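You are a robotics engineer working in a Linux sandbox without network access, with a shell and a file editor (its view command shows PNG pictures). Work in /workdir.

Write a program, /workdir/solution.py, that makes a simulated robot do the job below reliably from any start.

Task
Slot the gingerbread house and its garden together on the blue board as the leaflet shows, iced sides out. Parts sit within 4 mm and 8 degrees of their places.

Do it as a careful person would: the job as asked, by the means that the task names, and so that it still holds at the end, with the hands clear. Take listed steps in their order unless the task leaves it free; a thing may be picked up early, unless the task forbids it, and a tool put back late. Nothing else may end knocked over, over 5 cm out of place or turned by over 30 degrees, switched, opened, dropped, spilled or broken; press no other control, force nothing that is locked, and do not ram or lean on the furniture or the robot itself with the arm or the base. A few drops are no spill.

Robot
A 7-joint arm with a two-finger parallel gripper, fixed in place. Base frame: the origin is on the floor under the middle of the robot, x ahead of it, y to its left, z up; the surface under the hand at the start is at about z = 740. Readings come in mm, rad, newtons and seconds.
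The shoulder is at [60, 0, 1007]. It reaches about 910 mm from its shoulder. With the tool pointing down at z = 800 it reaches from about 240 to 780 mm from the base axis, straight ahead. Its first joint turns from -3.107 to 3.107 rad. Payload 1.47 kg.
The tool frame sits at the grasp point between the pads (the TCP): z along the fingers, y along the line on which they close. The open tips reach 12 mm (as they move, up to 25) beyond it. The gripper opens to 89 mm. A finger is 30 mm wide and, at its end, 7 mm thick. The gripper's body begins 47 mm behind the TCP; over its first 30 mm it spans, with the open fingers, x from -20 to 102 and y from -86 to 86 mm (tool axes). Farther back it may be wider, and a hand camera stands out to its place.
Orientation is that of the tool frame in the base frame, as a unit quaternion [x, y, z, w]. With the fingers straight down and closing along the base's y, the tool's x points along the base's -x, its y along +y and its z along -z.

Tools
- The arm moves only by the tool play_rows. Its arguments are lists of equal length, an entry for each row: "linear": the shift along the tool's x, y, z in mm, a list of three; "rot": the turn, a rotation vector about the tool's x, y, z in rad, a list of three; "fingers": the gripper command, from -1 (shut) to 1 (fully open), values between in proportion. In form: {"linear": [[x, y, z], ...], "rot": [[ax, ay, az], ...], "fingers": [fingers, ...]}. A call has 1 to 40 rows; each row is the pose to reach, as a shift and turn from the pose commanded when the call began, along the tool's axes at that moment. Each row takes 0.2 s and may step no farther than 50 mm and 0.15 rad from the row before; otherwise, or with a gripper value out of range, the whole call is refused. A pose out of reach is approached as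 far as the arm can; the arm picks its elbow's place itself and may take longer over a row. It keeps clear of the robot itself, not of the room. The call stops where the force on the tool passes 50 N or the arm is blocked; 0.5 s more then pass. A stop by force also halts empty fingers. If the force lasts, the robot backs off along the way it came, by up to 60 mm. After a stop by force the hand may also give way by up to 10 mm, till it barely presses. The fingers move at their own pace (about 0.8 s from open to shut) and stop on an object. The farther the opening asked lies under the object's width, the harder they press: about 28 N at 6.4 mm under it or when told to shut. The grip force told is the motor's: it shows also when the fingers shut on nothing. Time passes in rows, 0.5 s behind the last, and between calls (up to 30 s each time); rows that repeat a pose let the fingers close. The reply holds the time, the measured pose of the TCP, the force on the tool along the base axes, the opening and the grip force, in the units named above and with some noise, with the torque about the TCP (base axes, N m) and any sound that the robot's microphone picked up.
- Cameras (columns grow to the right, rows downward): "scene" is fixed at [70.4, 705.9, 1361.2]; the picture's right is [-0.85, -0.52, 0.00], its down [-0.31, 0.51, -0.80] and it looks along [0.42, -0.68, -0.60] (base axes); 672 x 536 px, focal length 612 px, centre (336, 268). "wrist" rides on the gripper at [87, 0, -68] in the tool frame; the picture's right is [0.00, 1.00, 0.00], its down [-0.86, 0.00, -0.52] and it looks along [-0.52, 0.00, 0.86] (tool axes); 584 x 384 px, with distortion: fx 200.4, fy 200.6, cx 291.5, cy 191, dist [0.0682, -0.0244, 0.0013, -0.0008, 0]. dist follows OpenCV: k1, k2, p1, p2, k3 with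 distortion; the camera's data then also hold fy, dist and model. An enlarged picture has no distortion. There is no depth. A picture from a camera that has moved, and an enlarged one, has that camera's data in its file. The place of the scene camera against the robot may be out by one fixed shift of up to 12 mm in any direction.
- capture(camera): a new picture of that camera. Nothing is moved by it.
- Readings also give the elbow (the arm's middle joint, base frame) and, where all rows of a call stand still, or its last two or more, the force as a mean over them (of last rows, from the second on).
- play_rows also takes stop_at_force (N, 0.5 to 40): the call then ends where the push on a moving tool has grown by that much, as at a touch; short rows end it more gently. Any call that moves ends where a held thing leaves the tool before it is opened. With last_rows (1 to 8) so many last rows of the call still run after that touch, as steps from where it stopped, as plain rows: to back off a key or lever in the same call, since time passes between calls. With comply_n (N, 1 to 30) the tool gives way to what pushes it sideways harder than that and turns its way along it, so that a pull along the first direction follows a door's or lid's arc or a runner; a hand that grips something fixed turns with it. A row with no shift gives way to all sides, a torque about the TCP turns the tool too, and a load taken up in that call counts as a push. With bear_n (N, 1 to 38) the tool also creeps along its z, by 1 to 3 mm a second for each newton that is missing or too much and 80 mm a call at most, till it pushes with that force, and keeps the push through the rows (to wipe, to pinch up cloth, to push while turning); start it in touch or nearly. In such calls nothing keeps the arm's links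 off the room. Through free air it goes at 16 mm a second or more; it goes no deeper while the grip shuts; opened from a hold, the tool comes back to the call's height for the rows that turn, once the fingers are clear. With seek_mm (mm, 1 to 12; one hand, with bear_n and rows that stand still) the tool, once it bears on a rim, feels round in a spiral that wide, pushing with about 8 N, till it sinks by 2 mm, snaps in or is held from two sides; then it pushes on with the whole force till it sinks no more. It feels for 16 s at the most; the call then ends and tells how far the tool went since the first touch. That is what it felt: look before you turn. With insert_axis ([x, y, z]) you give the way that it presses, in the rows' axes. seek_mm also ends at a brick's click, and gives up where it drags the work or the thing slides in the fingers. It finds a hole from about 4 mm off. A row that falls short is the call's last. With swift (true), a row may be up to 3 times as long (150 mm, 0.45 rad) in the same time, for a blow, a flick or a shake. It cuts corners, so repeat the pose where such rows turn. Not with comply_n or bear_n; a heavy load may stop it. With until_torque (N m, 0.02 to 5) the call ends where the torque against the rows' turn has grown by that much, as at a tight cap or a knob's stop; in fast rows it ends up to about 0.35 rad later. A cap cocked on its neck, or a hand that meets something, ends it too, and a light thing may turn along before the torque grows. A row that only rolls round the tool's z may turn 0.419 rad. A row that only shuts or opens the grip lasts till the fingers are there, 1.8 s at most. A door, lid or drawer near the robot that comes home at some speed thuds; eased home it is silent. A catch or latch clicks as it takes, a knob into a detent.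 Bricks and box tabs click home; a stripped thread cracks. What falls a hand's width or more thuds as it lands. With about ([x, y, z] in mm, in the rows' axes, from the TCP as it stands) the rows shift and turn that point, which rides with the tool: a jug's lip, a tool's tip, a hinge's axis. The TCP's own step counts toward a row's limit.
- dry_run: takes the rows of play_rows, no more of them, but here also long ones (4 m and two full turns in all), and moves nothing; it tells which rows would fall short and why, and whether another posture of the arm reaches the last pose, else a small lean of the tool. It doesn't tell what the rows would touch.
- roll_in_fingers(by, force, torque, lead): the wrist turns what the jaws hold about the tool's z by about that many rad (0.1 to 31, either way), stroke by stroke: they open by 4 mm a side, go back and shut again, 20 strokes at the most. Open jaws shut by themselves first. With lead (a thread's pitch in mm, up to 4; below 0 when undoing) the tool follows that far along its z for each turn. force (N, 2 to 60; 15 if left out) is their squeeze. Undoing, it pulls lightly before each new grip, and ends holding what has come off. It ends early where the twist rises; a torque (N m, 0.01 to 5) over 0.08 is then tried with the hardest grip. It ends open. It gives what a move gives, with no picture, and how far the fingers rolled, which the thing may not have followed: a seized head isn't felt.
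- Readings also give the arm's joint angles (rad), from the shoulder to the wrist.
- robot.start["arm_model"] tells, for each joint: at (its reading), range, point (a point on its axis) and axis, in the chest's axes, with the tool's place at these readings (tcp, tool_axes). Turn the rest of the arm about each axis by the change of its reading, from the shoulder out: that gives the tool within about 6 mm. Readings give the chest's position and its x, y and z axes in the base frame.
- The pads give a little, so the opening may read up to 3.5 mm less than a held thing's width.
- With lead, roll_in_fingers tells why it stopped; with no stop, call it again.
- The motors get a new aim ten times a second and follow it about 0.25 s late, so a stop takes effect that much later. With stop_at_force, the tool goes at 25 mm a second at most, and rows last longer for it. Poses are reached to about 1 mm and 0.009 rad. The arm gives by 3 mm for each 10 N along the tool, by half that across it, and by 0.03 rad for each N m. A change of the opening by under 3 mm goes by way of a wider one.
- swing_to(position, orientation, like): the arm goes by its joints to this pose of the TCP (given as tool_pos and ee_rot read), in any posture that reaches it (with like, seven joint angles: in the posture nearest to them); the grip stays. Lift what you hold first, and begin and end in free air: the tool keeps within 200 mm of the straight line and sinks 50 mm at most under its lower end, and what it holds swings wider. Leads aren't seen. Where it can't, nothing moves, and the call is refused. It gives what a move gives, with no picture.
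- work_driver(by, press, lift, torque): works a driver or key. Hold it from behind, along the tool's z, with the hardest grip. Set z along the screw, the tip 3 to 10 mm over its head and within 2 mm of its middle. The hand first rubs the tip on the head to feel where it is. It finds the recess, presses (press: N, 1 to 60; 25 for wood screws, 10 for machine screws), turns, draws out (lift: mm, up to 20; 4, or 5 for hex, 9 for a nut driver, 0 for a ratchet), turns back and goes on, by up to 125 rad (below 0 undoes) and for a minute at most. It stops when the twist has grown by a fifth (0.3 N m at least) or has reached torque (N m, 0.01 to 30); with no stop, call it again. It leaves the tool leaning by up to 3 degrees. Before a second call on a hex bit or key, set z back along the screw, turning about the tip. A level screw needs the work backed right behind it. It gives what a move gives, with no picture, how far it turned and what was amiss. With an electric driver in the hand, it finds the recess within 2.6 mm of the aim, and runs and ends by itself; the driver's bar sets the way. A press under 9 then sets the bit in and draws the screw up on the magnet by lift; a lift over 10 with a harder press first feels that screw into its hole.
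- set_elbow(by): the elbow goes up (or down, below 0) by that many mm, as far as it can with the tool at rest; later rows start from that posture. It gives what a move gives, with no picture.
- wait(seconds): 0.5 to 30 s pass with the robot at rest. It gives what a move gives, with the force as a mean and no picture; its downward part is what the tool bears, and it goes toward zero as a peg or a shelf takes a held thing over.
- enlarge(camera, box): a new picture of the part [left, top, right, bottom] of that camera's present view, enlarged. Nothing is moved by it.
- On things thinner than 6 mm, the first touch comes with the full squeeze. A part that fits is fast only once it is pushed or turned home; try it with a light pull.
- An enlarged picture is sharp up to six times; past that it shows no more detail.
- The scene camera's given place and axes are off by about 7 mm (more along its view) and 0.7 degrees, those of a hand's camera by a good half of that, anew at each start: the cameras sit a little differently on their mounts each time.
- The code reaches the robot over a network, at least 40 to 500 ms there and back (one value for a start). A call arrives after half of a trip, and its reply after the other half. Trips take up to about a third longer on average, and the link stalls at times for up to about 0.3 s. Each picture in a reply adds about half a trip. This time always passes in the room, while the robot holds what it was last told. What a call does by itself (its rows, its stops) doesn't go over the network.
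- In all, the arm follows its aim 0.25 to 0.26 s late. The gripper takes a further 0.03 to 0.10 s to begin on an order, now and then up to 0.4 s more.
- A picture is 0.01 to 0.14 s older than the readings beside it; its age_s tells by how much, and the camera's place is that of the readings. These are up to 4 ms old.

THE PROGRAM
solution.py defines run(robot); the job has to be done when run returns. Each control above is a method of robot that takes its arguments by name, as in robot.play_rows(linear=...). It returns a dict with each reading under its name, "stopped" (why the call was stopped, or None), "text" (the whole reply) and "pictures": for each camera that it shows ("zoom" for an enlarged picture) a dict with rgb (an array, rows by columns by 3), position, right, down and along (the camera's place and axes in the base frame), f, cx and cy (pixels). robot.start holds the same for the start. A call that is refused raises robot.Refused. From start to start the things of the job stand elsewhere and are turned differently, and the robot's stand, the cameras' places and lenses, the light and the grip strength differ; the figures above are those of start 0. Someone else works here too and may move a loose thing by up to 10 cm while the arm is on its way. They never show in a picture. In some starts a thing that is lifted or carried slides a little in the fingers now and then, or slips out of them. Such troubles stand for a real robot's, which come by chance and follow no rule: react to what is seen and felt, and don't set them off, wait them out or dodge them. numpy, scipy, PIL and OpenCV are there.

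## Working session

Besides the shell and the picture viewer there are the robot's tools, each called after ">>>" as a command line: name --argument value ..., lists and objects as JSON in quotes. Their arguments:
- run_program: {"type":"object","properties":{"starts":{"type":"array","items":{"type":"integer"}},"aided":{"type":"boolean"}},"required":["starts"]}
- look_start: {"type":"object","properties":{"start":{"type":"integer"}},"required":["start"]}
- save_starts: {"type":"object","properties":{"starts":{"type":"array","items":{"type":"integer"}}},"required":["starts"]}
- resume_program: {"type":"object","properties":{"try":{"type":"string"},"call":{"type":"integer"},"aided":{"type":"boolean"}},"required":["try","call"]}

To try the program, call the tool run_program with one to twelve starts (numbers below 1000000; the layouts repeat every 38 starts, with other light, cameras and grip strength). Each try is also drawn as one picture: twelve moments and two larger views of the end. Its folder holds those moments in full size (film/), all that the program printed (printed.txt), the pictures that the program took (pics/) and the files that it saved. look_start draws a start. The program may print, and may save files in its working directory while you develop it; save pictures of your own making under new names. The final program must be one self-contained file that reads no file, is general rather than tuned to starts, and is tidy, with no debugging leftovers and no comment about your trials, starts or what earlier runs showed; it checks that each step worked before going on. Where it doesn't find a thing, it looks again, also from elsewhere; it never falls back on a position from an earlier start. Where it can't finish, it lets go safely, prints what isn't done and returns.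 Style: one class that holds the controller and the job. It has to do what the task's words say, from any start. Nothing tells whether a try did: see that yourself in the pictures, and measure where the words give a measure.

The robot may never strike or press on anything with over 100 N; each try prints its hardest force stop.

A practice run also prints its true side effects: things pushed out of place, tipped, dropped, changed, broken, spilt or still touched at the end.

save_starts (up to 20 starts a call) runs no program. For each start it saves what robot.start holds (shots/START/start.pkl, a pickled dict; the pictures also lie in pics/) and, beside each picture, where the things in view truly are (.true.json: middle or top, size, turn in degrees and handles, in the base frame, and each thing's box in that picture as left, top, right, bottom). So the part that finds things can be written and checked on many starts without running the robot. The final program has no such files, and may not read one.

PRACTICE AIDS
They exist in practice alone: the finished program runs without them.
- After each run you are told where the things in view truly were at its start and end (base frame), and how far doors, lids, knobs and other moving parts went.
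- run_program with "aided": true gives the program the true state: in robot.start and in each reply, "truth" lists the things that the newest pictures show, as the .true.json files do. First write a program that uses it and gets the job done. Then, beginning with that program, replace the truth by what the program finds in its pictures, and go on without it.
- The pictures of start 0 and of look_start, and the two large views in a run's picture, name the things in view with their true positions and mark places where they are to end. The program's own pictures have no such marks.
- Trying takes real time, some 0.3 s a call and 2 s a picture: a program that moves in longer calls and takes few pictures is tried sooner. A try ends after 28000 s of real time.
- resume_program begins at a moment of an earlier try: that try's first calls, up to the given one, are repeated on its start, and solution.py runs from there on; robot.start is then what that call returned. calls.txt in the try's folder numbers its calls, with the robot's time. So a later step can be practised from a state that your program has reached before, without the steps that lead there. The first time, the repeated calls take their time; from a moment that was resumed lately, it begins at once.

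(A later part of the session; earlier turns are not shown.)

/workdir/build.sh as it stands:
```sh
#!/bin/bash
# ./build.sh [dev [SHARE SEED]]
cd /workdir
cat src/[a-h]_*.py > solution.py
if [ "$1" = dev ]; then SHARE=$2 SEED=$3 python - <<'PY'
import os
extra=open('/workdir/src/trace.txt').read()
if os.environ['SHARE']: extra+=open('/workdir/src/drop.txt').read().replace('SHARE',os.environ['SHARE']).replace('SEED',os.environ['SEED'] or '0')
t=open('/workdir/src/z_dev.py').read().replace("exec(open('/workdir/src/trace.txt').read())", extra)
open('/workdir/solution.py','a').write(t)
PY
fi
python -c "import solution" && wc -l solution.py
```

```bash
cd /workdir; sed -n 80,190p src/a_mesh.py; cat src/f_find.py; ./build.sh; head -20 solution.py; awk 'length>120' solution.py
```

```text
    left, triangles = list(range(len(ring))), []
    while len(left) > 3:
        for k in range(len(left)):
            ear = [left[k - 1], left[k], left[(k + 1) % len(left)]]
            corners, others = ring[ear], ring[[i for i in left if i not in ear]]
            sides = np.roll(corners, -1, axis=0) - corners
            inside = (np.cross(sides[:, None], others - corners[:, None]) @ normal >= 0).all(axis=0)
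            if np.cross(sides[0], sides[1]) @ normal > 0 and not inside.any():
                break
        triangles.append(ear)
        del left[k]
    return triangles + [left]


def loft(rings, colour, closed=True):
    """The solid through flat rings of equally many corners, each anticlockwise seen from the next one."""
    rings = np.asarray(rings, float)
    count, size = rings.shape[:2]
    points = rings.reshape(-1, 3)
    faces = [[r * size + i, r * size + (i + 1) % size, (r + 1) * size + (i + 1) % size, (r + 1) * size + i]
             for r in range(count - 1) for i in range(size)]
    if closed:
        faces += [list(range(size))[::-1], list(range((count - 1) * size, count * size))]
    triangles, flanks = [], {}
    for face in faces:
        ring = points[face]
        normal = unit(np.cross(ring, np.roll(ring, -1, axis=0)).sum(axis=0))
        triangles += [ring[t] for t in (triangulate(ring) if len(face) > 4 else ([0, 1, 2], [0, 2, 3]))]
        for a, b in zip(face, face[1:] + face[:1]):
            flanks.setdefault((min(a, b), max(a, b)), []).append(normal)
    return Mesh(np.array(triangles), np.full(len(triangles), colour), points[np.array(list(flanks))],
                np.array([(normals[0], normals[-1] * (1 if len(normals) > 1 else -1)) for normals in flanks.values()]))


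def join(meshes):
    return Mesh(*(np.concatenate(fields) for fields in zip(*meshes)))


def moved(mesh, matrix):
    return Mesh(apply(matrix, mesh.triangles), mesh.colours, apply(matrix, mesh.edges), mesh.flanks @ matrix[:3, :3].T)


def block(x, y, length, width, foot, top, colour, bevel=0.0):
    """An upright box with its middle at x, y and a bevel round its top."""
    def ring(inset, z):
        return [(x + sx * (length / 2 - inset), y + sy * (width / 2 - inset), z)
                for sx, sy in ((-1, -1), (1, -1), (1, 1), (-1, 1))]
    return loft([ring(0, foot), ring(0, top - bevel)] + ([ring(bevel, top)] if bevel else []), colour)


def slab(length, width, thickness, radius, colour):
    """A box with rounded edges, the middle of its top at the origin."""
    def ring(inset, z):
        cut = 0.59 * (radius - inset) + 0.1
        half = [(length / 2 - inset, cut + inset - width / 2), (length / 2 - inset, width / 2 - inset - cut),
                (length / 2 - inset - cut, width / 2 - inset), (cut + inset - length / 2, width / 2 - inset)]
        return [(side * x, side * y, z) for side in (1, -1) for x, y in half]
    arc = [(radius * (1 - np.sin(t)), radius * (1 - np.cos(t))) for t in np.radians((0, 30, 60, 90))]
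    lower = [ring(inset, rise - thickness) for inset, rise in arc]
    return loft(lower + [ring(inset, -drop) for inset, drop in arc[::-1]], colour)


def lathe(profile, colour, x=0.0, y=0.0, sides=16, closed=True):
    """A turned solid from (radius, height) pairs."""
    angles = (np.arange(sides) + 0.5) * 2 * np.pi / sides
    return loft([np.c_[x + r * np.cos(angles), y + r * np.sin(angles), np.full(sides, z)] for r, z in profile],
                colour, closed)


def plate(half_outline, colour, thickness=6.5):
    """An upright plate from the right half of its outline (x, z), given from the foot up. Its iced face looks to -y.

    The plates are 7 mm thick, but look thinner with their rounded edges.
    """
    outline = list(half_outline) + [(-x, z) for x, z in half_outline[::-1] if x]
    return loft([[(x, y, z) for x, z in outline] for y in (thickness / 2, -thickness / 2)], colour)


def bounds(mesh):
    """The lowest and the highest corner of the box round a mesh."""
    return np.array([mesh.edges.min(axis=(0, 1)), mesh.edges.max(axis=(0, 1))])


def lattice(low, high, spacing):
    """Evenly spaced points that fill a box."""
    return np.stack(np.mgrid[tuple(slice(a, b, spacing) for a, b in zip(low, high))], axis=-1)


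def cast(mesh, origin, rays):
    """What rays from one point meet first: distance (in ray lengths), colour and face normal."""
    corners = (mesh.triangles - origin).astype(np.float32)
    normals = np.cross(corners[:, 1] - corners[:, 0], corners[:, 2] - corners[:, 0])
    heights = (normals * corners[:, 0]).sum(axis=1)
    facing = heights < 0
    corners, normals, heights, colours = corners[facing], normals[facing], heights[facing], mesh.colours[facing]
    distance, colour, normal = np.full(len(rays), np.inf), np.full(len(rays), TABLE), np.zeros((len(rays), 3))
    rays = rays.astype(np.float32)
    within = np.ones((len(rays), len(corners)), bool)
    for k in range(3):
        within &= rays @ np.cross(corners[:, k], corners[:, k - 1]).T >= 0
    ray, face = np.nonzero(within)
    reach = heights[face] / np.minimum((rays[ray] * normals[face]).sum(axis=1), -1e-9)
    order = np.argsort(-reach)
    ray, face = ray[order], face[order]
    distance[ray], colour[ray], normal[ray] = reach[order], colours[face], unit(normals[face])
    return distance, colour, normal


# ---------------------------------------------------------------- finding things

ON_TABLE = (30, 30, 3, 0.5, 0.5, 20)        # how far a thing that lies flat may be off its guessed pose
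ANYHOW = (10, 10, 10, 15, 15, 15)
REACH = 980                                 # nothing farther from the robot counts


def is_part(thing):
    return thing.kind not in ("board", *SLOTS)


def grouped(base, riders):
    """One thing made of a base and what stands on it."""
    return make_thing(base.kind, base.pose, join([base.mesh] + [moved(rider.mesh, inverse(base.pose) @ rider.pose)
                                                                for rider in riders]))


def rack_parts(rack):
    return [make_thing(kind, rack.pose @ shift(x, y), base=rack) for kind, x, y, _ in SLOTS.get(rack.kind, ())]


def unexplained(views, colours, known, z):
    """Patches of some colours that no known thing accounts for, as (view, spot, area)."""
    meshes = world_mesh(thing for thing in known if is_part(thing) or thing.mesh.colours[0] in colours)
    return [(view, spot, area) for view in views for spot, area in blobs(view, colours, meshes, z)
            if spot[0] > 100 and np.hypot(*spot[:2]) < REACH]


def find_solid(views, thing, known, table):
    """The pose in which a thing like the given one stands on the table, or None."""
    colours = [BLUE] if BLUE in thing.mesh.colours else [WOOD, BISCUIT, GREEN, RED]
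    low, high = bounds(thing.mesh)
    size, middle = (high - low)[:2], shift(*-(low + high)[:2] / 2)
    patches = [(abs(np.log(area / size.prod())), view, spot)
               for view, spot, area in unexplained(views, colours, known, table - low[2]) if area > 0.3 * size.prod()]
    best, tried = SimpleNamespace(pose=None, support=0.5), []
    for _, view, spot in sorted(patches, key=lambda patch: patch[0])[:8]:
        if best.support <= 0.7 and sum(np.linalg.norm(spot - other) < 0.3 * size.max() for other in tried) < 2:
            tried.append(spot)
            for guess in match(view, thing.mesh, middle, spot, 0.3 * size.max()):
                trial = make_thing(thing.kind, guess, thing.mesh)
                fit(views, [loose(trial, ON_TABLE)], known, 0.06 * size.max() + 4)
                best = max(best, trial, key=lambda each: each.support)
    return best.pose


def sample(view, image, points):
    """An image's values where points (n, m, 3) show in a view."""
    return cv2.remap(image, project(view, points)[0].astype(np.float32), None, cv2.INTER_LINEAR)


def fit_lollipop(views, spot, known, table):
    """The likeliest lollipop whose ball is near a spot."""
    centres = np.mgrid[-24:25:2, -24:25:2, 0:25:3].reshape(3, 25, -1).transpose(1, 2, 0)
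    centres = centres + (*spot[:2], max(spot[2] - 14, table + BALL_RADIUS))
    redness = -0.002 * centres[..., 2]
    for view in views:
        red = (colour_map(view) == RED) & ~shadow_map(view, world_mesh(filter(is_part, known)))
        blur = 0.6 * BALL_RADIUS * view.focal / max(project(view, spot)[1], 50)
        redness += sample(view, cv2.GaussianBlur(red.astype(np.float32), (0, 0), blur), centres)
    ball = centres.reshape(-1, 3)[redness.argmax()]
    guesses = np.array([shift(*ball) @ turn("z", yaw) @ turn("x", tilt)
                        for yaw in range(0, 360, 4) for tilt in range(1, 180, 8)
                        if ball[2] - STICK_LENGTH * np.cos(np.radians(tilt)) > table - 20])
    ridge = 0
    for view in views:
        whiteness = cv2.GaussianBlur(view.image[..., 2] - 1.5 * np.linalg.norm(view.image[..., :2], axis=2), (0, 0), 1)
        sticks = ball - guesses[:, None, :3, 2] * np.arange(14, STICK_LENGTH - 2, 2)[:, None]
        aside = 4.5 * unit(np.cross(guesses[:, :3, 2], ball - camera(view)[:3, 3]))[:, None]
        middle, left, right = (sample(view, whiteness, sticks + k * aside) for k in (0, -1, 1))
        ridge += np.clip(middle - np.maximum(left, right), -0.05, 0.25).mean(axis=1)
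    trials = []
    for _ in range(3):
        trials.append(make_thing("lollipop", guesses[ridge.argmax()]))
        ridge[guesses[:, :3, 2] @ trials[-1].pose[:3, 2] > 0.9] = -1
        fit(views, [loose(trials[-1], ANYHOW)], known, 4)
    return max(trials, key=lambda trial: trial.support)


def find_lollipop(views, known, table):
    """The pose of a lollipop that isn't known yet, or None."""
    patches = [patch for patch in unexplained(views, [RED], known, table + BALL_RADIUS) if patch[2] > 60]
    patches.sort(key=lambda patch: abs(patch[2] - np.pi * BALL_RADIUS ** 2))
    trials = [fit_lollipop(views, spot, known, table) for _, spot, _ in patches[:6]]
    return max([SimpleNamespace(pose=None, support=0.5), *trials], key=lambda each: each.support).pose


def evidence(view, thing, known, points):
    """For some points: whether a view speaks for (1) or against (-1) a thing being there, given the known things."""
    labels, own = colour_map(view)[::2, ::2], list(set(thing.mesh.colours) - {WHITE})
    depths, due, kernel = np.full(labels.shape, np.inf), np.zeros(labels.shape, np.uint8), np.ones((3, 3), np.uint8)
    for mesh in world_mesh(known) + [view.hand]:
        rows, columns = np.nonzero(shadow_map(view, [mesh])[::2, ::2])
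        depth, colours, _ = cast(mesh, *rays_through(view, 2 * np.c_[columns, rows]))
        nearer = depth < depths[rows, columns]
        depths[rows[nearer], columns[nearer]] = depth[nearer]
        due[rows[nearer], columns[nearer]] = np.isin(colours[nearer], own + [WHITE, BLACK])
    seen = cv2.morphologyEx(np.isin(labels, own).astype(np.uint8), cv2.MORPH_CLOSE, kernel)
    gains = np.where(seen, 1.0 - cv2.dilate(due, kernel), -1.0 * (labels != BLACK)).astype(np.float32)
    pixels, depth = project(view, points)
    columns, rows = np.moveaxis((np.clip(pixels, 0, view.size - 2) / 2).round().astype(int), -1, 0)
    return gains[rows, columns] * (in_picture(view, pixels) & (depth > 20) & (depth < depths[rows, columns] + 3))


def likely_spots(views, thing, known, table):
    """The spots over the table where some views suggest a thing, the likeliest first."""
    points = lattice((150, -700, table + 4), (REACH, 700, table + 170), 6)
    gains = np.maximum(sum(evidence(view, thing, known, points) for view in views) - 1, 0)
    gains = gaussian_filter(gains, np.ptp(thing.mesh.edges[..., 0]) / 30, mode="constant")
    peaks = (gains == maximum_filter(gains, 15)) & (gains > max(0.2 * gains.max(), 0.01))
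    return points[peaks][np.argsort(-gains[peaks])][:3]


def climb(scores, turns, middles, chance):
    """Improves many poses by random steps and drops the worst as it goes. Returns the rest, the best first."""
    best = scores(turns, middles)
    for k, stride in enumerate(np.geomspace(12, 0.8, 260)):
        steps = chance.normal(size=(len(best), 6)) * stride * (chance.random((len(best), 6)) < 0.6)
        new_turns, new_middles = Rotation.from_rotvec(steps[:, 3:] / 25).as_matrix() @ turns, middles + steps[:, :3] / 2
        new = scores(new_turns, new_middles)
        better = new > best
        turns[better], middles[better], best[better] = new_turns[better], new_middles[better], new[better]
        keep = np.argsort(-best)[:max(200, int(1500 * 0.98 ** k))]
        turns, middles, best = turns[keep], middles[keep], best[keep]
    return list(map(pose, middles, turns))


def fit_plate(views, thing, spot, known, table):
    """The likeliest flat part like the given one that lies or leans anyhow near a spot."""
    chance, spacing, low = np.random.default_rng(0), 2.5, np.r_[spot[:2] - 110, table]
    points = lattice(low, low + (220, 220, 190), spacing)
    gains = np.stack([gaussian_filter(evidence(view, thing, known, points), 0.7) for view in views], axis=-1)
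    odds = np.maximum(gains.sum(axis=-1), 0).ravel().astype(float) ** 3 + 1e-9
    gains = np.pad(gains, [(1, 1)] * 3 + [(0, 0)], constant_values=-1)
    skin = surface_points(thing.mesh, 5)
    centring = shift(*-skin.mean(axis=0))
    skin = apply(centring, skin)
    probes = chance.permutation(skin)[:200]
    sights = unit(np.array([camera(view)[:3, 3] - spot for view in views]))

    def scores(turns, middles):
        cells = ((probes @ turns.transpose(0, 2, 1) + middles[:, None] - low) / spacing + 1.5).astype(int)
        shares = gains[tuple(np.moveaxis(np.clip(cells, 0, np.array(gains.shape[:3]) - 1), -1, 0))].mean(axis=1)
        return (shares * (0.15 + np.abs(turns @ plate_frame(thing.kind)[:3, 1] @ sights.T))).sum(axis=1)

    def differ(a, b):
        return cKDTree(apply(a, skin)).query(apply(b, probes))[0].max() > 10

    def best_fit(poses):
        trials = [make_thing(thing.kind, each) for each in poses]
        for trial in trials:
            fit(views, [loose(trial, ANYHOW)], known, 6)
        return max(trials, key=lambda trial: trial.merit)

    middles = points.reshape(-1, 3)[chance.choice(odds.size, 6000, p=odds / odds.sum())]
    guesses = []
    for guess in climb(scores, Rotation.from_quat(chance.normal(size=(6000, 4))).as_matrix(), middles, chance):
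        if len(guesses) < 10 and all(differ(other, guess) for other in guesses):
            guesses.append(guess)
    best = best_fit([guess @ centring for guess in guesses])
    hub = shift(*bounds(thing.mesh).mean(axis=0)) @ plate_frame(thing.kind)
    return best_fit([best.pose @ hub @ turn("y", angle) @ inverse(hub) for angle in (0, 90, 180, 270)])


def icing_share(view, thing, others):
    """How much of the face that a plate turns to a view is white, and how many square mm of that face show."""
    mesh = moved(thing.mesh, thing.pose)
    pixels, step = pixel_grid(view, mesh, 9000)
    origin, rays = rays_through(view, pixels)
    depth, _, normals = cast(mesh, origin, rays)
    nearest = cast(join(world_mesh(without(others, [thing])) + [view.hand]), origin, rays)[0]
    face = (np.abs(normals @ thing.pose[:3, 1]) > 0.99) & (depth < nearest) & in_picture(view, pixels)
    if not face.any():
        return 0.0, 0.0
    grain = step * np.median(depth[face]) / view.focal
    face = binary_erosion(face.reshape(len(np.unique(pixels[:, 0])), -1), iterations=int(1.5 / grain) + 1).ravel()
    seen = view.image[tuple(pixels[face].round().astype(int).T[::-1])]
    return (seen[:, 0] < 0.2).sum() / max(len(seen), 1), len(seen) * grain ** 2


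def nearest_approach(first, second):
    """For pairs of rays (origin, directions): the points where they pass closest, and the gaps there."""
    (a, u), (b, v) = first, second
    across = np.cross(u, v)
    square = (across ** 2).sum(axis=1, keepdims=True) + 1e-12
    p = a + u * (np.cross(b - a, v) * across).sum(axis=1, keepdims=True) / square
    q = b + v * (np.cross(b - a, u) * across).sum(axis=1, keepdims=True) / square
    return (p + q) / 2, np.linalg.norm(p - q, axis=1)


def find_leaflet(views, table):
    """The leaflet on its stand as a slab, from printed marks that two views share; None if there are too few."""
    sift = cv2.SIFT_create(contrastThreshold=0.02)
    marks = [sift.detectAndCompute(cv2.normalize(view.image[..., 2], None, 0, 255, cv2.NORM_MINMAX, cv2.CV_8U), None)
             for view in views]
    points = np.zeros((0, 3))
    for i, k in combinations(range(len(views)), 2):
        pairs = [(marks[i][0][best.queryIdx].pt, marks[k][0][best.trainIdx].pt)
                 for best, second in cv2.BFMatcher().knnMatch(marks[i][1], marks[k][1], k=2)
                 if best.distance < 0.85 * second.distance]
        pairs = np.array(pairs).reshape(-1, 2, 2)
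        found, gaps = nearest_approach(rays_through(views[i], pairs[:, 0]), rays_through(views[k], pairs[:, 1]))
        points = np.r_[points, found[(gaps < 12) & (np.abs(found[:, 2] - table - 165) < 150)]]
    if len(points) < 12:
        return None
    corners = points[np.random.default_rng(0).integers(len(points), size=(2000, 3))]
    normals = unit(np.cross(corners[:, 1] - corners[:, 0], corners[:, 2] - corners[:, 0]))
    near = np.abs(((points - corners[:, :1]) * normals[:, None]).sum(axis=2)) < 7
    points = points[near[(near.sum(axis=1) * (np.abs(np.abs(normals[:, 2]) - 0.45) < 0.35)).argmax()]]
    if len(points) < 12:
        return None
    normal = np.linalg.svd(points - points.mean(axis=0))[2][2]
    normal *= np.sign(normal[2])
    across = unit(np.cross((0, 0, 1), normal))
    up = np.cross(normal, across)
    foot = points.mean(axis=0) - up * (points[:, 2].mean() - table) / up[2]
    left, right = np.percentile((points - foot) @ across, (3, 97)) + (-50, 50)
    return make_thing("leaflet", pose(foot, np.c_[across, up, normal]),
                      block((left + right) / 2, 160, right - left, 330, -10, 2, WHITE))
1969 solution.py
from collections import namedtuple
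from contextlib import contextmanager
from functools import lru_cache
from itertools import combinations, product
from types import SimpleNamespace

import cv2
import numpy as np
from scipy.ndimage import binary_erosion, gaussian_filter, gaussian_filter1d, maximum_filter
from scipy.spatial import cKDTree
from scipy.spatial.transform import Rotation


# ---------------------------------------------------------------- poses (4 x 4 matrices, mm)

def pose(position=(0, 0, 0), rotation=None):
    matrix = np.eye(4)
    matrix[:3, 3] = position
    if rotation is not None:
        matrix[:3, :3] = rotation
```

```bash
cd /workdir && cat > /tmp/head.txt <<'E'
"""Slots a gingerbread house and its garden together on the blue board, in the order of the leaflet.

The parts are modelled as solids and found by fitting their outlines to pictures. Each one is measured, gripped,
measured again in the fingers, pushed home under a force limit and looked at in its place. What slips or has been moved
is searched for and taken up again, by way of the table or a rack if it has to be turned.
"""
E
cat /tmp/head.txt src/a_mesh.py > /tmp/a && mv /tmp/a src/a_mesh.py && ./build.sh && awk 'length>120' solution.py; cp solution.py final_a.py; rm -rf src_v6; cp -r src src_v6
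```

```text
1975 solution.py
```

>>> run_program --starts '[99,100,101,102,103,104,105,106,107,108]'

```text
start 99: the program ran to its end; ended at 2186 s after 1016 calls; force stops 0; side effects: none; picture: runs/040_start99/film.png
truly, at the start (base frame, mm): house board middle [491.0, 8.0, 754.0], turned -83.0 degrees; gingerbread side wall middle [471.0, 248.0, 784.0], turned -91.0 degrees; gingerbread gable middle [588.0, 247.0, 800.0], turned -91.0 degrees; gingerbread roof panel middle [506.0, 414.0, 753.0], turned -14.0 degrees; striped lollipop middle [722.0, -303.0, 748.0], turned 23.0 degrees; gingerbread side wall middle [528.0, 248.0, 784.0], turned -91.0 degrees; gingerbread gable middle [649.0, 246.0, 800.0], turned -91.0 degrees; gingerbread roof panel middle [528.0, -442.0, 753.0], turned -176.0 degrees; striped lollipop middle [681.0, -157.0, 754.0], turned -34.0 degrees; chimney ridge middle [534.0, -234.0, 784.0], turned -95.0 degrees; biscuit door middle [481.0, -176.0, 775.0], turned -95.0 degrees; gingerbread fence middle [475.0, -259.0, 770.0], turned -95.0 degrees; short tree half middle [597.0, -198.0, 780.0], turned -95.0 degrees; tall tree half middle [591.0, -278.0, 792.0], turned -95.0 degrees; biscuit rack middle [561.0, 247.0, 751.0], turned -91.0 degrees
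truly, at the end (base frame, mm): house board middle [491.0, 9.0, 754.0], turned -84.0 degrees; gingerbread side wall middle [505.0, 81.0, 786.0], turned -175.0 degrees; gingerbread gable middle [469.0, 38.0, 802.0], turned -84.0 degrees; gingerbread roof panel middle [506.0, 87.0, 840.0], turned -85.0 degrees; striped lollipop middle [424.0, -3.0, 786.0], turned -137.0 degrees; gingerbread side wall middle [514.0, 1.0, 786.0], turned 5.0 degrees; gingerbread gable middle [549.0, 45.0, 802.0], turned 96.0 degrees; gingerbread roof panel middle [519.0, -8.0, 844.0], turned -84.0 degrees; striped lollipop middle [414.0, 68.0, 786.0], turned 51.0 degrees; chimney ridge middle [510.0, 42.0, 866.0], turned -175.0 degrees; biscuit door middle [461.0, 35.0, 777.0], turned -84.0 degrees; gingerbread fence middle [469.0, -58.0, 755.0], turned 95.0 degrees; short tree half middle [535.0, -72.0, 782.0], turned -84.0 degrees; tall tree half middle [535.0, -72.0, 794.0], turned 6.0 degrees; biscuit rack middle [567.0, -236.0, 753.0], turned -95.0 degrees; biscuit rack middle [561.0, 247.0, 751.0], turned -91.0 degrees
Part 1: the wall slipped out of the fingers
Part 9: the short tree slipped out of the fingers
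Part 12: the lollipop slipped out of the fingers
Part 13: the fence slipped out of the fingers
Part 13: no fence can be reached
Part 13: no fence can be reached
Part 13: no fence can be reached
Part 13: no fence can be reached
Part 13: no fence can be reached
Part 13: no fence can be reached
Part 13: no fence can be reached
Not in place: fence

start 100: the program ran to its end; ended at 817 s after 457 calls; force stops 0; side effects: none; picture: runs/040_start100/film.png
truly, at the start (base frame, mm): house board middle [468.0, -43.0, 754.0], turned 174.0 degrees; gingerbread side wall middle [497.0, 206.0, 784.0], turned -100.0 degrees; gingerbread gable middle [613.0, 185.0, 800.0], turned -100.0 degrees; gingerbread roof panel middle [440.0, 381.0, 753.0], turned -137.0 degrees; striped lollipop middle [607.0, -365.0, 748.0], turned 90.0 degrees; gingerbread side wall middle [554.0, 196.0, 784.0], turned -100.0 degrees; gingerbread gable middle [673.0, 175.0, 800.0], turned -100.0 degrees; gingerbread roof panel middle [555.0, -540.0, 753.0], turned -120.0 degrees; striped lollipop middle [504.0, -395.0, 754.0], turned 179.0 degrees; chimney ridge middle [454.0, -280.0, 784.0], turned -115.0 degrees; biscuit door middle [424.0, -208.0, 775.0], turned -115.0 degrees; gingerbread fence middle [389.0, -283.0, 770.0], turned -115.0 degrees; short tree half middle [525.0, -268.0, 780.0], turned -115.0 degrees; tall tree half middle [492.0, -341.0, 792.0], turned -115.0 degrees; biscuit rack middle [484.0, -294.0, 753.0], turned -115.0 degrees
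truly, at the end (base frame, mm): house board middle [468.0, -43.0, 754.0], turned 174.0 degrees; gingerbread side wall middle [536.0, -72.0, 786.0], turned 84.0 degrees; gingerbread gable middle [501.0, -29.0, 802.0], turned 174.0 degrees; gingerbread roof panel middle [451.0, -63.0, 840.0], turned -6.0 degrees; striped lollipop middle [469.0, 26.0, 786.0], turned 66.0 degrees; gingerbread side wall middle [456.0, -63.0, 786.0], turned -96.0 degrees; gingerbread gable middle [492.0, -108.0, 802.0], turned -6.0 degrees; gingerbread roof panel middle [542.0, -74.0, 840.0], turned -6.0 degrees; striped lollipop middle [540.0, 18.0, 786.0], turned 22.0 degrees; chimney ridge middle [497.0, -68.0, 866.0], turned -96.0 degrees; biscuit door middle [500.0, -20.0, 777.0], turned 174.0 degrees; gingerbread fence middle [399.0, 30.0, 772.0], turned 174.0 degrees; short tree half middle [378.0, -68.0, 782.0], turned -7.0 degrees; tall tree half middle [378.0, -68.0, 794.0], turned -97.0 degrees; biscuit rack middle [586.0, 190.0, 751.0], turned -100.0 degrees; leaflet middle [782.0, -140.0, 873.0], turned -86.0 degrees
Part 5: a move fell short: out of reach
The house and its garden stand.

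start 101: the program ran to its end; ended at 779 s after 471 calls; force stops 0; side effects: none; picture: runs/040_start101/film.png
truly, at the start (base frame, mm): house board middle [550.0, 0.0, 754.0], turned 93.0 degrees; gingerbread side wall middle [496.0, 294.0, 784.0], turned -102.0 degrees; gingerbread gable middle [611.0, 270.0, 800.0], turned -102.0 degrees; gingerbread roof panel middle [627.0, 477.0, 753.0], turned 48.0 degrees; striped lollipop middle [709.0, -299.0, 754.0], turned -27.0 degrees; gingerbread side wall middle [552.0, 282.0, 784.0], turned -102.0 degrees; gingerbread gable middle [670.0, 258.0, 800.0], turned -102.0 degrees; gingerbread roof panel middle [420.0, -478.0, 753.0], turned -140.0 degrees; striped lollipop middle [727.0, -82.0, 748.0], turned 103.0 degrees; chimney ridge middle [563.0, -262.0, 784.0], turned -85.0 degrees; biscuit door middle [502.0, -213.0, 775.0], turned -85.0 degrees; gingerbread fence middle [508.0, -296.0, 770.0], turned -85.0 degrees; short tree half middle [619.0, -217.0, 780.0], turned -85.0 degrees; tall tree half middle [626.0, -296.0, 792.0], turned -85.0 degrees; biscuit rack middle [596.0, -259.0, 753.0], turned -85.0 degrees; biscuit rack middle [584.0, 276.0, 751.0], turned -102.0 degrees
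truly, at the end (base frame, mm): house board middle [550.0, 0.0, 754.0], turned 93.0 degrees; gingerbread side wall middle [531.0, -70.0, 786.0], turned 3.0 degrees; gingerbread gable middle [569.0, -28.0, 802.0], turned 92.0 degrees; gingerbread roof panel middle [529.0, -76.0, 840.0], turned -88.0 degrees; striped lollipop middle [618.0, 10.0, 786.0], turned -43.0 degrees; gingerbread side wall middle [528.0, 10.0, 786.0], turned -177.0 degrees; gingerbread gable middle [489.0, -31.0, 802.0], turned -88.0 degrees; gingerbread roof panel middle [529.0, 17.0, 840.0], turned 92.0 degrees; striped lollipop middle [621.0, -65.0, 786.0], turned -165.0 degrees; chimney ridge middle [530.0, -30.0, 866.0], turned -178.0 degrees; biscuit door middle [579.0, -29.0, 777.0], turned 92.0 degrees; gingerbread fence middle [613.0, 79.0, 772.0], turned 92.0 degrees; short tree half middle [512.0, 85.0, 782.0], turned -87.0 degrees; tall tree half middle [513.0, 86.0, 794.0], turned -178.0 degrees; leaflet middle [911.0, -54.0, 873.0], turned -91.0 degrees; biscuit rack middle [596.0, -259.0, 753.0], turned -85.0 degrees
Part 7: the roof isn't where it was
The house and its garden stand.

start 102: the program ran to its end; ended at 944 s after 460 calls; force stops 0; side effects: none; picture: runs/040_start102/film.png
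truly, at the start (base frame, mm): house board middle [489.0, -85.0, 754.0], turned -2.0 degrees; gingerbread side wall middle [412.0, 115.0, 784.0], turned -76.0 degrees; gingerbread gable middle [526.0, 143.0, 800.0], turned -76.0 degrees; gingerbread roof panel middle [572.0, 309.0, 753.0], turned -98.0 degrees; striped lollipop middle [737.0, -352.0, 748.0], turned -40.0 degrees; gingerbread side wall middle [468.0, 129.0, 784.0], turned -76.0 degrees; gingerbread gable middle [585.0, 158.0, 800.0], turned -76.0 degrees; gingerbread roof panel middle [513.0, -507.0, 753.0], turned 0.0 degrees; striped lollipop middle [411.0, -343.0, 748.0], turned -147.0 degrees; chimney ridge middle [512.0, -335.0, 784.0], turned -85.0 degrees; biscuit door middle [450.0, -287.0, 775.0], turned -85.0 degrees; gingerbread fence middle [457.0, -370.0, 770.0], turned -85.0 degrees; short tree half middle [568.0, -290.0, 780.0], turned -85.0 degrees; tall tree half middle [575.0, -369.0, 792.0], turned -85.0 degrees; biscuit rack middle [544.0, -332.0, 753.0], turned -85.0 degrees
truly, at the end (base frame, mm): house board middle [489.0, -85.0, 754.0], turned -2.0 degrees; gingerbread side wall middle [420.0, -60.0, 786.0], turned -92.0 degrees; gingerbread gable middle [458.0, -102.0, 802.0], turned -2.0 degrees; gingerbread roof panel middle [413.0, -59.0, 840.0], turned 179.0 degrees; striped lollipop middle [493.0, -153.0, 786.0], turned -123.0 degrees; gingerbread side wall middle [500.0, -63.0, 786.0], turned 88.0 degrees; gingerbread gable middle [460.0, -22.0, 802.0], turned 179.0 degrees; gingerbread roof panel middle [506.0, -62.0, 840.0], turned -1.0 degrees; striped lollipop middle [422.0, -152.0, 786.0], turned -153.0 degrees; chimney ridge middle [460.0, -61.0, 866.0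], turned 88.0 degrees; biscuit door middle [457.0, -111.0, 777.0], turned -3.0 degrees; gingerbread fence middle [562.0, -153.0, 772.0], turned -2.0 degrees; short tree half middle [576.0, -54.0, 782.0], turned 178.0 degrees; tall tree half middle [577.0, -54.0, 794.0], turned 87.0 degrees; biscuit rack middle [544.0, -332.0, 753.0], turned -85.0 degrees; leaflet middle [803.0, -49.0, 873.0], turned -92.0 degrees
Part 8: the roof slipped out of the fingers
The house and its garden stand.

start 103: the program ran to its end; ended at 722 s after 404 calls; force stops 0; side effects: none; picture: runs/040_start103/film.png
truly, at the start (base frame, mm): house board middle [559.0, 67.0, 754.0], turned 158.0 degrees; gingerbread side wall middle [560.0, 299.0, 784.0], turned -88.0 degrees; gingerbread gable middle [676.0, 303.0, 800.0], turned -88.0 degrees; gingerbread roof panel middle [493.0, 479.0, 753.0], turned 147.0 degrees; striped lollipop middle [504.0, -170.0, 748.0], turned -101.0 degrees; gingerbread side wall middle [617.0, 301.0, 784.0], turned -88.0 degrees; gingerbread gable middle [737.0, 305.0, 800.0], turned -88.0 degrees; gingerbread roof panel middle [615.0, -411.0, 753.0], turned -172.0 degrees; striped lollipop middle [473.0, -255.0, 748.0], turned -124.0 degrees; chimney ridge middle [665.0, -167.0, 784.0], turned -87.0 degrees; biscuit door middle [605.0, -116.0, 775.0], turned -87.0 degrees; gingerbread fence middle [609.0, -199.0, 770.0], turned -87.0 degrees; short tree half middle [723.0, -124.0, 780.0], turned -87.0 degrees; tall tree half middle [727.0, -204.0, 792.0], turned -87.0 degrees; biscuit rack middle [698.0, -165.0, 753.0], turned -87.0 degrees
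truly, at the end (base frame, mm): house board middle [559.0, 67.0, 754.0], turned 158.0 degrees; gingerbread side wall middle [615.0, 21.0, 786.0], turned 68.0 degrees; gingerbread gable middle [593.0, 74.0, 802.0], turned 158.0 degrees; gingerbread roof panel middle [535.0, 54.0, 840.0], turned 158.0 degrees; striped lollipop middle [648.0, 106.0, 786.0], turned -8.0 degrees; gingerbread side wall middle [541.0, 51.0, 786.0], turned -112.0 degrees; gingerbread gable middle [563.0, -1.0, 802.0], turned -22.0 degrees; gingerbread roof panel middle [621.0, 20.0, 840.0], turned 158.0 degrees; striped lollipop middle [578.0, 131.0, 786.0], turned -21.0 degrees; chimney ridge middle [578.0, 36.0, 866.0], turned -112.0 degrees; biscuit door middle [597.0, 81.0, 777.0], turned 158.0 degrees; gingerbread fence middle [513.0, 157.0, 772.0], turned 158.0 degrees; short tree half middle [466.0, 67.0, 782.0], turned -22.0 degrees; tall tree half middle [466.0, 68.0, 794.0], turned -112.0 degrees; biscuit rack middle [649.0, 302.0, 751.0], turned -88.0 degrees; biscuit rack middle [697.0, -165.0, 753.0], turned -87.0 degrees
The house and its garden stand.

start 104: the program ran to its end; ended at 1220 s after 648 calls; force stops 0; side effects: none; picture: runs/040_start104/film.png
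truly, at the start (base frame, mm): house board middle [536.0, -114.0, 754.0], turned -91.0 degrees; gingerbread side wall middle [502.0, 131.0, 784.0], turned -74.0 degrees; gingerbread gable middle [614.0, 164.0, 800.0], turned -74.0 degrees; gingerbread roof panel middle [555.0, 390.0, 753.0], turned 8.0 degrees; striped lollipop middle [675.0, -243.0, 752.0], turned 150.0 degrees; gingerbread side wall middle [557.0, 147.0, 784.0], turned -74.0 degrees; gingerbread gable middle [673.0, 181.0, 800.0], turned -74.0 degrees; gingerbread roof panel middle [353.0, -505.0, 753.0], turned -83.0 degrees; striped lollipop middle [673.0, -413.0, 754.0], turned -124.0 degrees; chimney ridge middle [519.0, -345.0, 784.0], turned -90.0 degrees; biscuit door middle [462.0, -292.0, 775.0], turned -90.0 degrees; gingerbread fence middle [462.0, -375.0, 770.0], turned -90.0 degrees; short tree half middle [579.0, -305.0, 780.0], turned -90.0 degrees; tall tree half middle [579.0, -385.0, 792.0], turned -90.0 degrees; biscuit rack middle [552.0, -345.0, 753.0], turned -90.0 degrees; biscuit rack middle [588.0, 157.0, 751.0], turned -74.0 degrees
truly, at the end (base frame, mm): house board middle [536.0, -116.0, 754.0], turned -91.0 degrees; gingerbread side wall middle [560.0, -46.0, 786.0], turned 179.0 degrees; gingerbread gable middle [520.0, -84.0, 802.0], turned -91.0 degrees; gingerbread roof panel middle [559.0, -39.0, 840.0], turned 89.0 degrees; striped lollipop middle [468.0, -49.0, 786.0], turned 9.0 degrees; gingerbread side wall middle [558.0, -126.0, 786.0], turned -1.0 degrees; gingerbread gable middle [599.0, -86.0, 802.0], turned 89.0 degrees; gingerbread roof panel middle [559.0, -131.0, 840.0], turned 89.0 degrees; striped lollipop middle [468.0, -120.0, 786.0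], turned 167.0 degrees; chimney ridge middle [560.0, -84.0, 866.0], turned 179.0 degrees; biscuit door middle [509.0, -84.0, 777.0], turned -92.0 degrees; gingerbread fence middle [469.0, -191.0, 772.0], turned -91.0 degrees; short tree half middle [569.0, -202.0, 782.0], turned 89.0 degrees; tall tree half middle [570.0, -202.0, 794.0], turned -1.0 degrees; biscuit rack middle [551.0, -345.0, 753.0], turned -90.0 degrees; biscuit rack middle [588.0, 156.0, 751.0], turned -74.0 degrees
Part 8: the fingers didn't shut on the roof
Part 8: the roof isn't where it was
Part 8: the roof slipped out of the fingers
Part 11: the lollipop slipped out of the fingers
Part 11: a move fell short: stopped in row 3: the held thing left the tool; the commanded pose is now the measured one
Part 11: the fingers met something on the way to the lollipop
The house and its garden stand.

start 105: the program ran to its end; ended at 1183 s after 647 calls; force stops 0; side effects: none; picture: runs/040_start105/film.png
truly, at the start (base frame, mm): house board middle [734.0, -5.0, 754.0], turned -92.0 degrees; gingerbread side wall middle [550.0, 229.0, 784.0], turned -74.0 degrees; gingerbread gable middle [662.0, 262.0, 800.0], turned -74.0 degrees; gingerbread roof panel middle [643.0, 464.0, 753.0], turned -71.0 degrees; striped lollipop middle [517.0, -78.0, 748.0], turned 105.0 degrees; gingerbread side wall middle [604.0, 245.0, 784.0], turned -74.0 degrees; gingerbread gable middle [720.0, 280.0, 800.0], turned -74.0 degrees; gingerbread roof panel middle [648.0, -418.0, 753.0], turned 105.0 degrees; striped lollipop middle [809.0, -362.0, 748.0], turned 97.0 degrees; chimney ridge middle [559.0, -236.0, 784.0], turned -89.0 degrees; biscuit door middle [501.0, -184.0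, 775.0], turned -89.0 degrees; gingerbread fence middle [502.0, -267.0, 770.0], turned -89.0 degrees; short tree half middle [618.0, -195.0, 780.0], turned -89.0 degrees; tall tree half middle [619.0, -275.0, 792.0], turned -89.0 degrees
truly, at the end (base frame, mm): house board middle [734.0, -5.0, 754.0], turned -92.0 degrees; gingerbread side wall middle [759.0, 65.0, 786.0], turned 178.0 degrees; gingerbread gable middle [717.0, 27.0, 802.0], turned -92.0 degrees; gingerbread roof panel middle [755.0, -21.0, 840.0], turned -93.0 degrees; striped lollipop middle [668.0, 62.0, 786.0], turned 119.0 degrees; gingerbread side wall middle [756.0, -15.0, 786.0], turned -2.0 degrees; gingerbread gable middle [797.0, 24.0, 802.0], turned 88.0 degrees; gingerbread roof panel middle [759.0, 71.0, 840.0], turned -93.0 degrees; striped lollipop middle [665.0, -10.0, 786.0], turned 150.0 degrees; chimney ridge middle [756.0, 26.0, 866.0], turned -2.0 degrees; biscuit door middle [709.0, 26.0, 777.0], turned -93.0 degrees; gingerbread fence middle [665.0, -78.0, 772.0], turned -93.0 degrees; short tree half middle [766.0, -91.0, 782.0], turned 87.0 degrees; tall tree half middle [767.0, -91.0, 794.0], turned -1.0 degrees; leaflet middle [985.0, 84.0, 873.0], turned -86.0 degrees; biscuit rack middle [636.0, 255.0, 751.0], turned -74.0 degrees
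Part 7: the fingers didn't shut on the roof
Part 7: the roof isn't where it was
Part 1: no wall can be reached
Part 1: no wall can be reached
Part 1: no wall can be reached
Part 1: no wall can be reached
Part 1: no wall can be reached
Not in place: wall

start 106: the program ran to its end; ended at 912 s after 464 calls; force stops 0; side effects: none; picture: runs/040_start106/film.png
truly, at the start (base frame, mm): house board middle [460.0, -26.0, 754.0], turned -166.0 degrees; gingerbread side wall middle [437.0, 220.0, 784.0], turned -85.0 degrees; gingerbread gable middle [554.0, 230.0, 800.0], turned -85.0 degrees; gingerbread roof panel middle [566.0, 411.0, 753.0], turned -93.0 degrees; striped lollipop middle [613.0, -206.0, 754.0], turned 31.0 degrees; gingerbread side wall middle [494.0, 225.0, 784.0], turned -85.0 degrees; gingerbread gable middle [614.0, 235.0, 800.0], turned -85.0 degrees; gingerbread roof panel middle [519.0, -473.0, 753.0], turned 123.0 degrees; striped lollipop middle [726.0, -375.0, 748.0], turned 167.0 degrees; chimney ridge middle [519.0, -295.0, 784.0], turned -90.0 degrees; biscuit door middle [462.0, -242.0, 775.0], turned -90.0 degrees; gingerbread fence middle [462.0, -325.0, 770.0], turned -90.0 degrees; short tree half middle [579.0, -255.0, 780.0], turned -90.0 degrees; tall tree half middle [579.0, -335.0, 792.0], turned -90.0 degrees; biscuit rack middle [552.0, -295.0, 753.0], turned -90.0 degrees; leaflet middle [825.0, -36.0, 873.0], turned -93.0 degrees
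truly, at the end (base frame, mm): house board middle [460.0, -26.0, 754.0], turned -166.0 degrees; gingerbread side wall middle [534.0, -31.0, 786.0], turned 104.0 degrees; gingerbread gable middle [486.0, -2.0, 802.0], turned -166.0 degrees; gingerbread roof panel middle [540.0, -29.0, 840.0], turned -166.0 degrees; striped lollipop middle [509.0, 55.0, 786.0], turned 44.0 degrees; gingerbread side wall middle [456.0, -50.0, 786.0], turned -76.0 degrees; gingerbread gable middle [505.0, -79.0, 802.0], turned 14.0 degrees; gingerbread roof panel middle [450.0, -50.0, 840.0], turned 14.0 degrees; striped lollipop middle [438.0, 40.0, 786.0], turned 15.0 degrees; chimney ridge middle [496.0, -41.0, 866.0], turned -76.0 degrees; biscuit door middle [484.0, 8.0, 777.0], turned -165.0 degrees; gingerbread fence middle [370.0, 20.0, 772.0], turned -166.0 degrees; short tree half middle [386.0, -81.0, 782.0], turned 14.0 degrees; tall tree half middle [386.0, -81.0, 794.0], turned -76.0 degrees; biscuit rack middle [529.0, 228.0, 751.0], turned -85.0 degrees; leaflet middle [825.0, -36.0, 873.0], turned -93.0 degrees
Part 7: the roof slipped out of the fingers
The house and its garden stand.

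start 107: the program ran to its end; ended at 760 s after 427 calls; force stops 0; side effects: none; picture: runs/040_start107/film.png
truly, at the start (base frame, mm): house board middle [479.0, -116.0, 754.0], turned 163.0 degrees; gingerbread side wall middle [386.0, 135.0, 784.0], turned -94.0 degrees; gingerbread gable middle [503.0, 126.0, 800.0], turned -94.0 degrees; gingerbread roof panel middle [491.0, 335.0, 753.0], turned -178.0 degrees; striped lollipop middle [695.0, -132.0, 748.0], turned -69.0 degrees; gingerbread side wall middle [443.0, 131.0, 784.0], turned -94.0 degrees; gingerbread gable middle [564.0, 122.0, 800.0], turned -94.0 degrees; gingerbread roof panel middle [516.0, -554.0, 753.0], turned -142.0 degrees; striped lollipop middle [404.0, -473.0, 748.0], turned -145.0 degrees; chimney ridge middle [471.0, -362.0, 784.0], turned -82.0 degrees; biscuit door middle [407.0, -318.0, 775.0], turned -82.0 degrees; gingerbread fence middle [419.0, -400.0, 770.0], turned -82.0 degrees; short tree half middle [524.0, -313.0, 780.0], turned -82.0 degrees; tall tree half middle [536.0, -392.0, 792.0], turned -82.0 degrees; biscuit rack middle [476.0, 128.0, 751.0], turned -94.0 degrees
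truly, at the end (base frame, mm): house board middle [479.0, -116.0, 754.0], turned 163.0 degrees; gingerbread side wall middle [538.0, -158.0, 786.0], turned 73.0 degrees; gingerbread gable middle [512.0, -108.0, 802.0], turned 163.0 degrees; gingerbread roof panel middle [457.0, -131.0, 840.0], turned 163.0 degrees; striped lollipop middle [493.0, -49.0, 786.0], turned -46.0 degrees; gingerbread side wall middle [462.0, -134.0, 786.0], turned -107.0 degrees; gingerbread gable middle [489.0, -184.0, 802.0], turned -17.0 degrees; gingerbread roof panel middle [545.0, -159.0, 840.0], turned -17.0 degrees; striped lollipop middle [562.0, -71.0, 786.0], turned -74.0 degrees; chimney ridge middle [500.0, -145.0, 866.0], turned -107.0 degrees; biscuit door middle [514.0, -100.0, 777.0], turned 161.0 degrees; gingerbread fence middle [426.0, -30.0, 772.0], turned 163.0 degrees; short tree half middle [386.0, -124.0, 782.0], turned 163.0 degrees; tall tree half middle [386.0, -124.0, 794.0], turned -108.0 degrees; leaflet middle [857.0, -35.0, 873.0], turned -85.0 degrees; biscuit rack middle [476.0, 128.0, 751.0], turned -94.0 degrees
The house and its garden stand.

start 108: the program ran to its end; ended at 756 s after 433 calls; force stops 0; side effects: none; picture: runs/040_start108/film.png
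truly, at the start (base frame, mm): house board middle [405.0, -11.0, 754.0], turned 10.0 degrees; gingerbread side wall middle [364.0, 220.0, 784.0], turned -77.0 degrees; gingerbread gable middle [478.0, 246.0, 800.0], turned -77.0 degrees; gingerbread roof panel middle [477.0, 452.0, 753.0], turned 127.0 degrees; striped lollipop middle [658.0, 38.0, 748.0], turned 127.0 degrees; gingerbread side wall middle [420.0, 233.0, 784.0], turned -77.0 degrees; gingerbread gable middle [538.0, 260.0, 800.0], turned -77.0 degrees; gingerbread roof panel middle [639.0, -409.0, 753.0], turned -79.0 degrees; striped lollipop middle [419.0, -360.0, 748.0], turned -16.0 degrees; chimney ridge middle [440.0, -236.0, 784.0], turned -91.0 degrees; biscuit door middle [383.0, -182.0, 775.0], turned -91.0 degrees; gingerbread fence middle [382.0, -265.0, 770.0], turned -91.0 degrees; short tree half middle [500.0, -197.0, 780.0], turned -91.0 degrees; tall tree half middle [499.0, -277.0, 792.0], turned -91.0 degrees; biscuit rack middle [473.0, -236.0, 753.0], turned -91.0 degrees; biscuit rack middle [452.0, 240.0, 751.0], turned -77.0 degrees
truly, at the end (base frame, mm): house board middle [405.0, -11.0, 754.0], turned 10.0 degrees; gingerbread side wall middle [333.0, -2.0, 786.0], turned -80.0 degrees; gingerbread gable middle [379.0, -34.0, 802.0], turned 10.0 degrees; gingerbread roof panel middle [418.0, 12.0, 840.0], turned 10.0 degrees; striped lollipop middle [423.0, -76.0, 786.0], turned -109.0 degrees; gingerbread side wall middle [411.0, 12.0, 786.0], turned 100.0 degrees; gingerbread gable middle [365.0, 45.0, 802.0], turned -170.0 degrees; gingerbread roof panel middle [327.0, -3.0, 840.0], turned -170.0 degrees; striped lollipop middle [351.0, -90.0, 786.0], turned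 -138.0 degrees; chimney ridge middle [373.0, 6.0, 866.0], turned 100.0 degrees; biscuit door middle [379.0, -43.0, 777.0], turned 10.0 degrees; gingerbread fence middle [492.0, -63.0, 772.0], turned 10.0 degrees; short tree half middle [483.0, 38.0, 782.0], turned -170.0 degrees; tall tree half middle [484.0, 38.0, 794.0], turned 100.0 degrees; biscuit rack middle [473.0, -236.0, 753.0], turned -90.0 degrees; biscuit rack middle [453.0, 240.0, 751.0], turned -77.0 degrees
The house and its garden stand.
```

View /workdir/runs/040_start99/film.png

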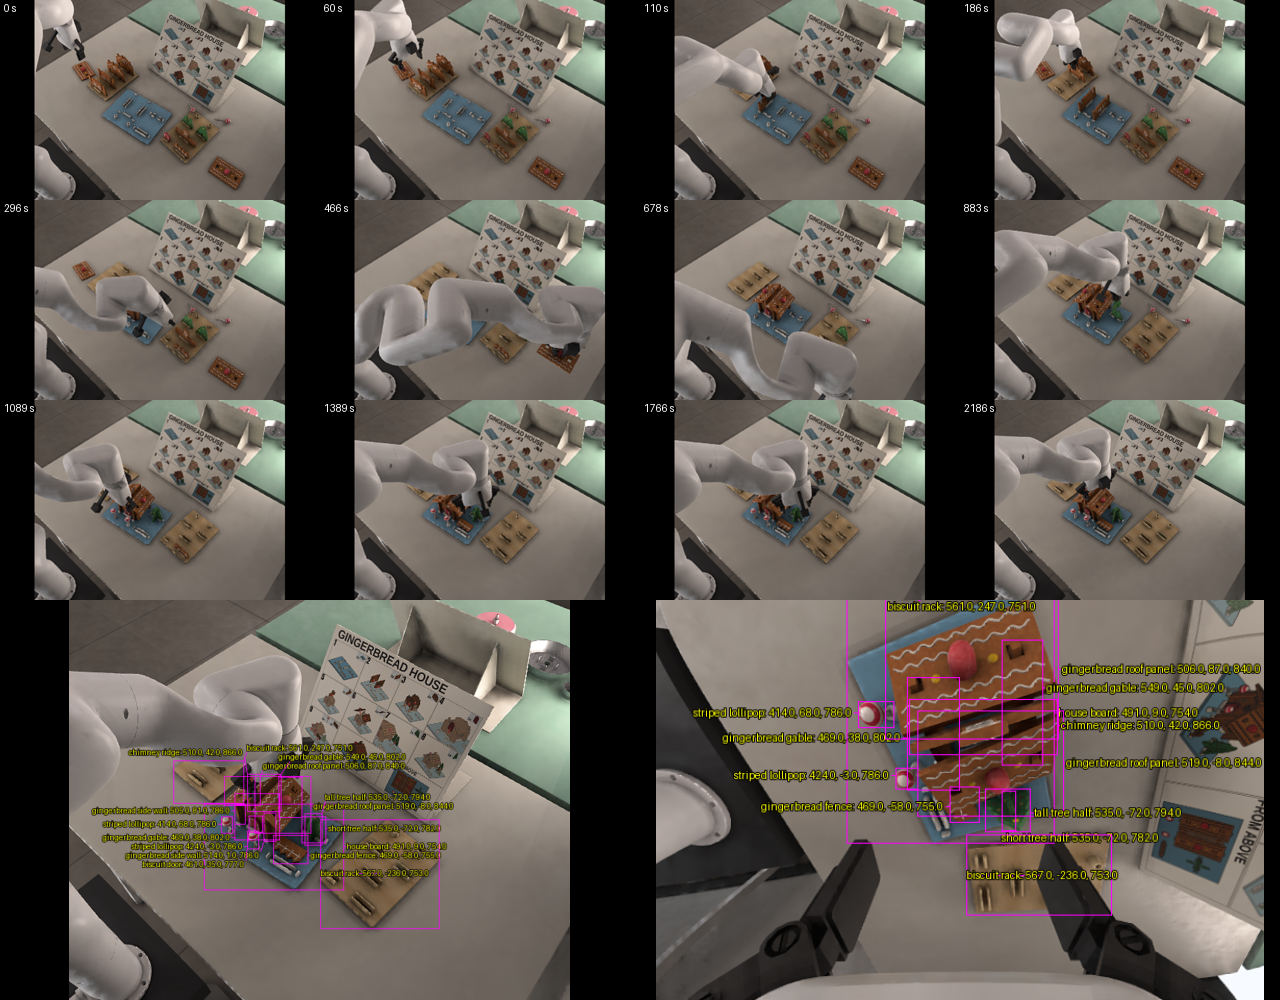

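```bash
cd /workdir; ls runs/040_start99 runs/040_start99/film; ls runs/040_start99/pics | wc -l; ls runs/040_start99/pics | tail -30; tail -5 runs/040_start99/calls.txt
```

```text
runs/040_start99:
calls.txt
film
film.png
pics
printed.txt
solution.py

runs/040_start99/film:
00_0s.png
01_60s.png
02_110s.png
03_186s.png
04_296s.png
05_466s.png
06_678s.png
07_883s.png
08_1089s.png
09_1389s.png
10_1766s.png
11_2186s.png
570
950_zoom.json
950_zoom.png
953_zoom.json
953_zoom.png
956_zoom.json
956_zoom.png
959_zoom.json
959_zoom.png
962_zoom.json
962_zoom.png
965_zoom.json
965_zoom.png
968_zoom.json
968_zoom.png
971_zoom.json
971_zoom.png
974_zoom.json
974_zoom.png
977_zoom.json
977_zoom.png
987_zoom.json
987_zoom.png
990_zoom.json
990_zoom.png
993_zoom.json
993_zoom.png
996_zoom.json
996_zoom.png
999_zoom.json
999_zoom.png
1011 2179.8 s wait
1012 2180.0 s enlarge
1013 2184.5 s swing_to
1014 2185.7 s wait
1015 2185.8 s enlarge
```

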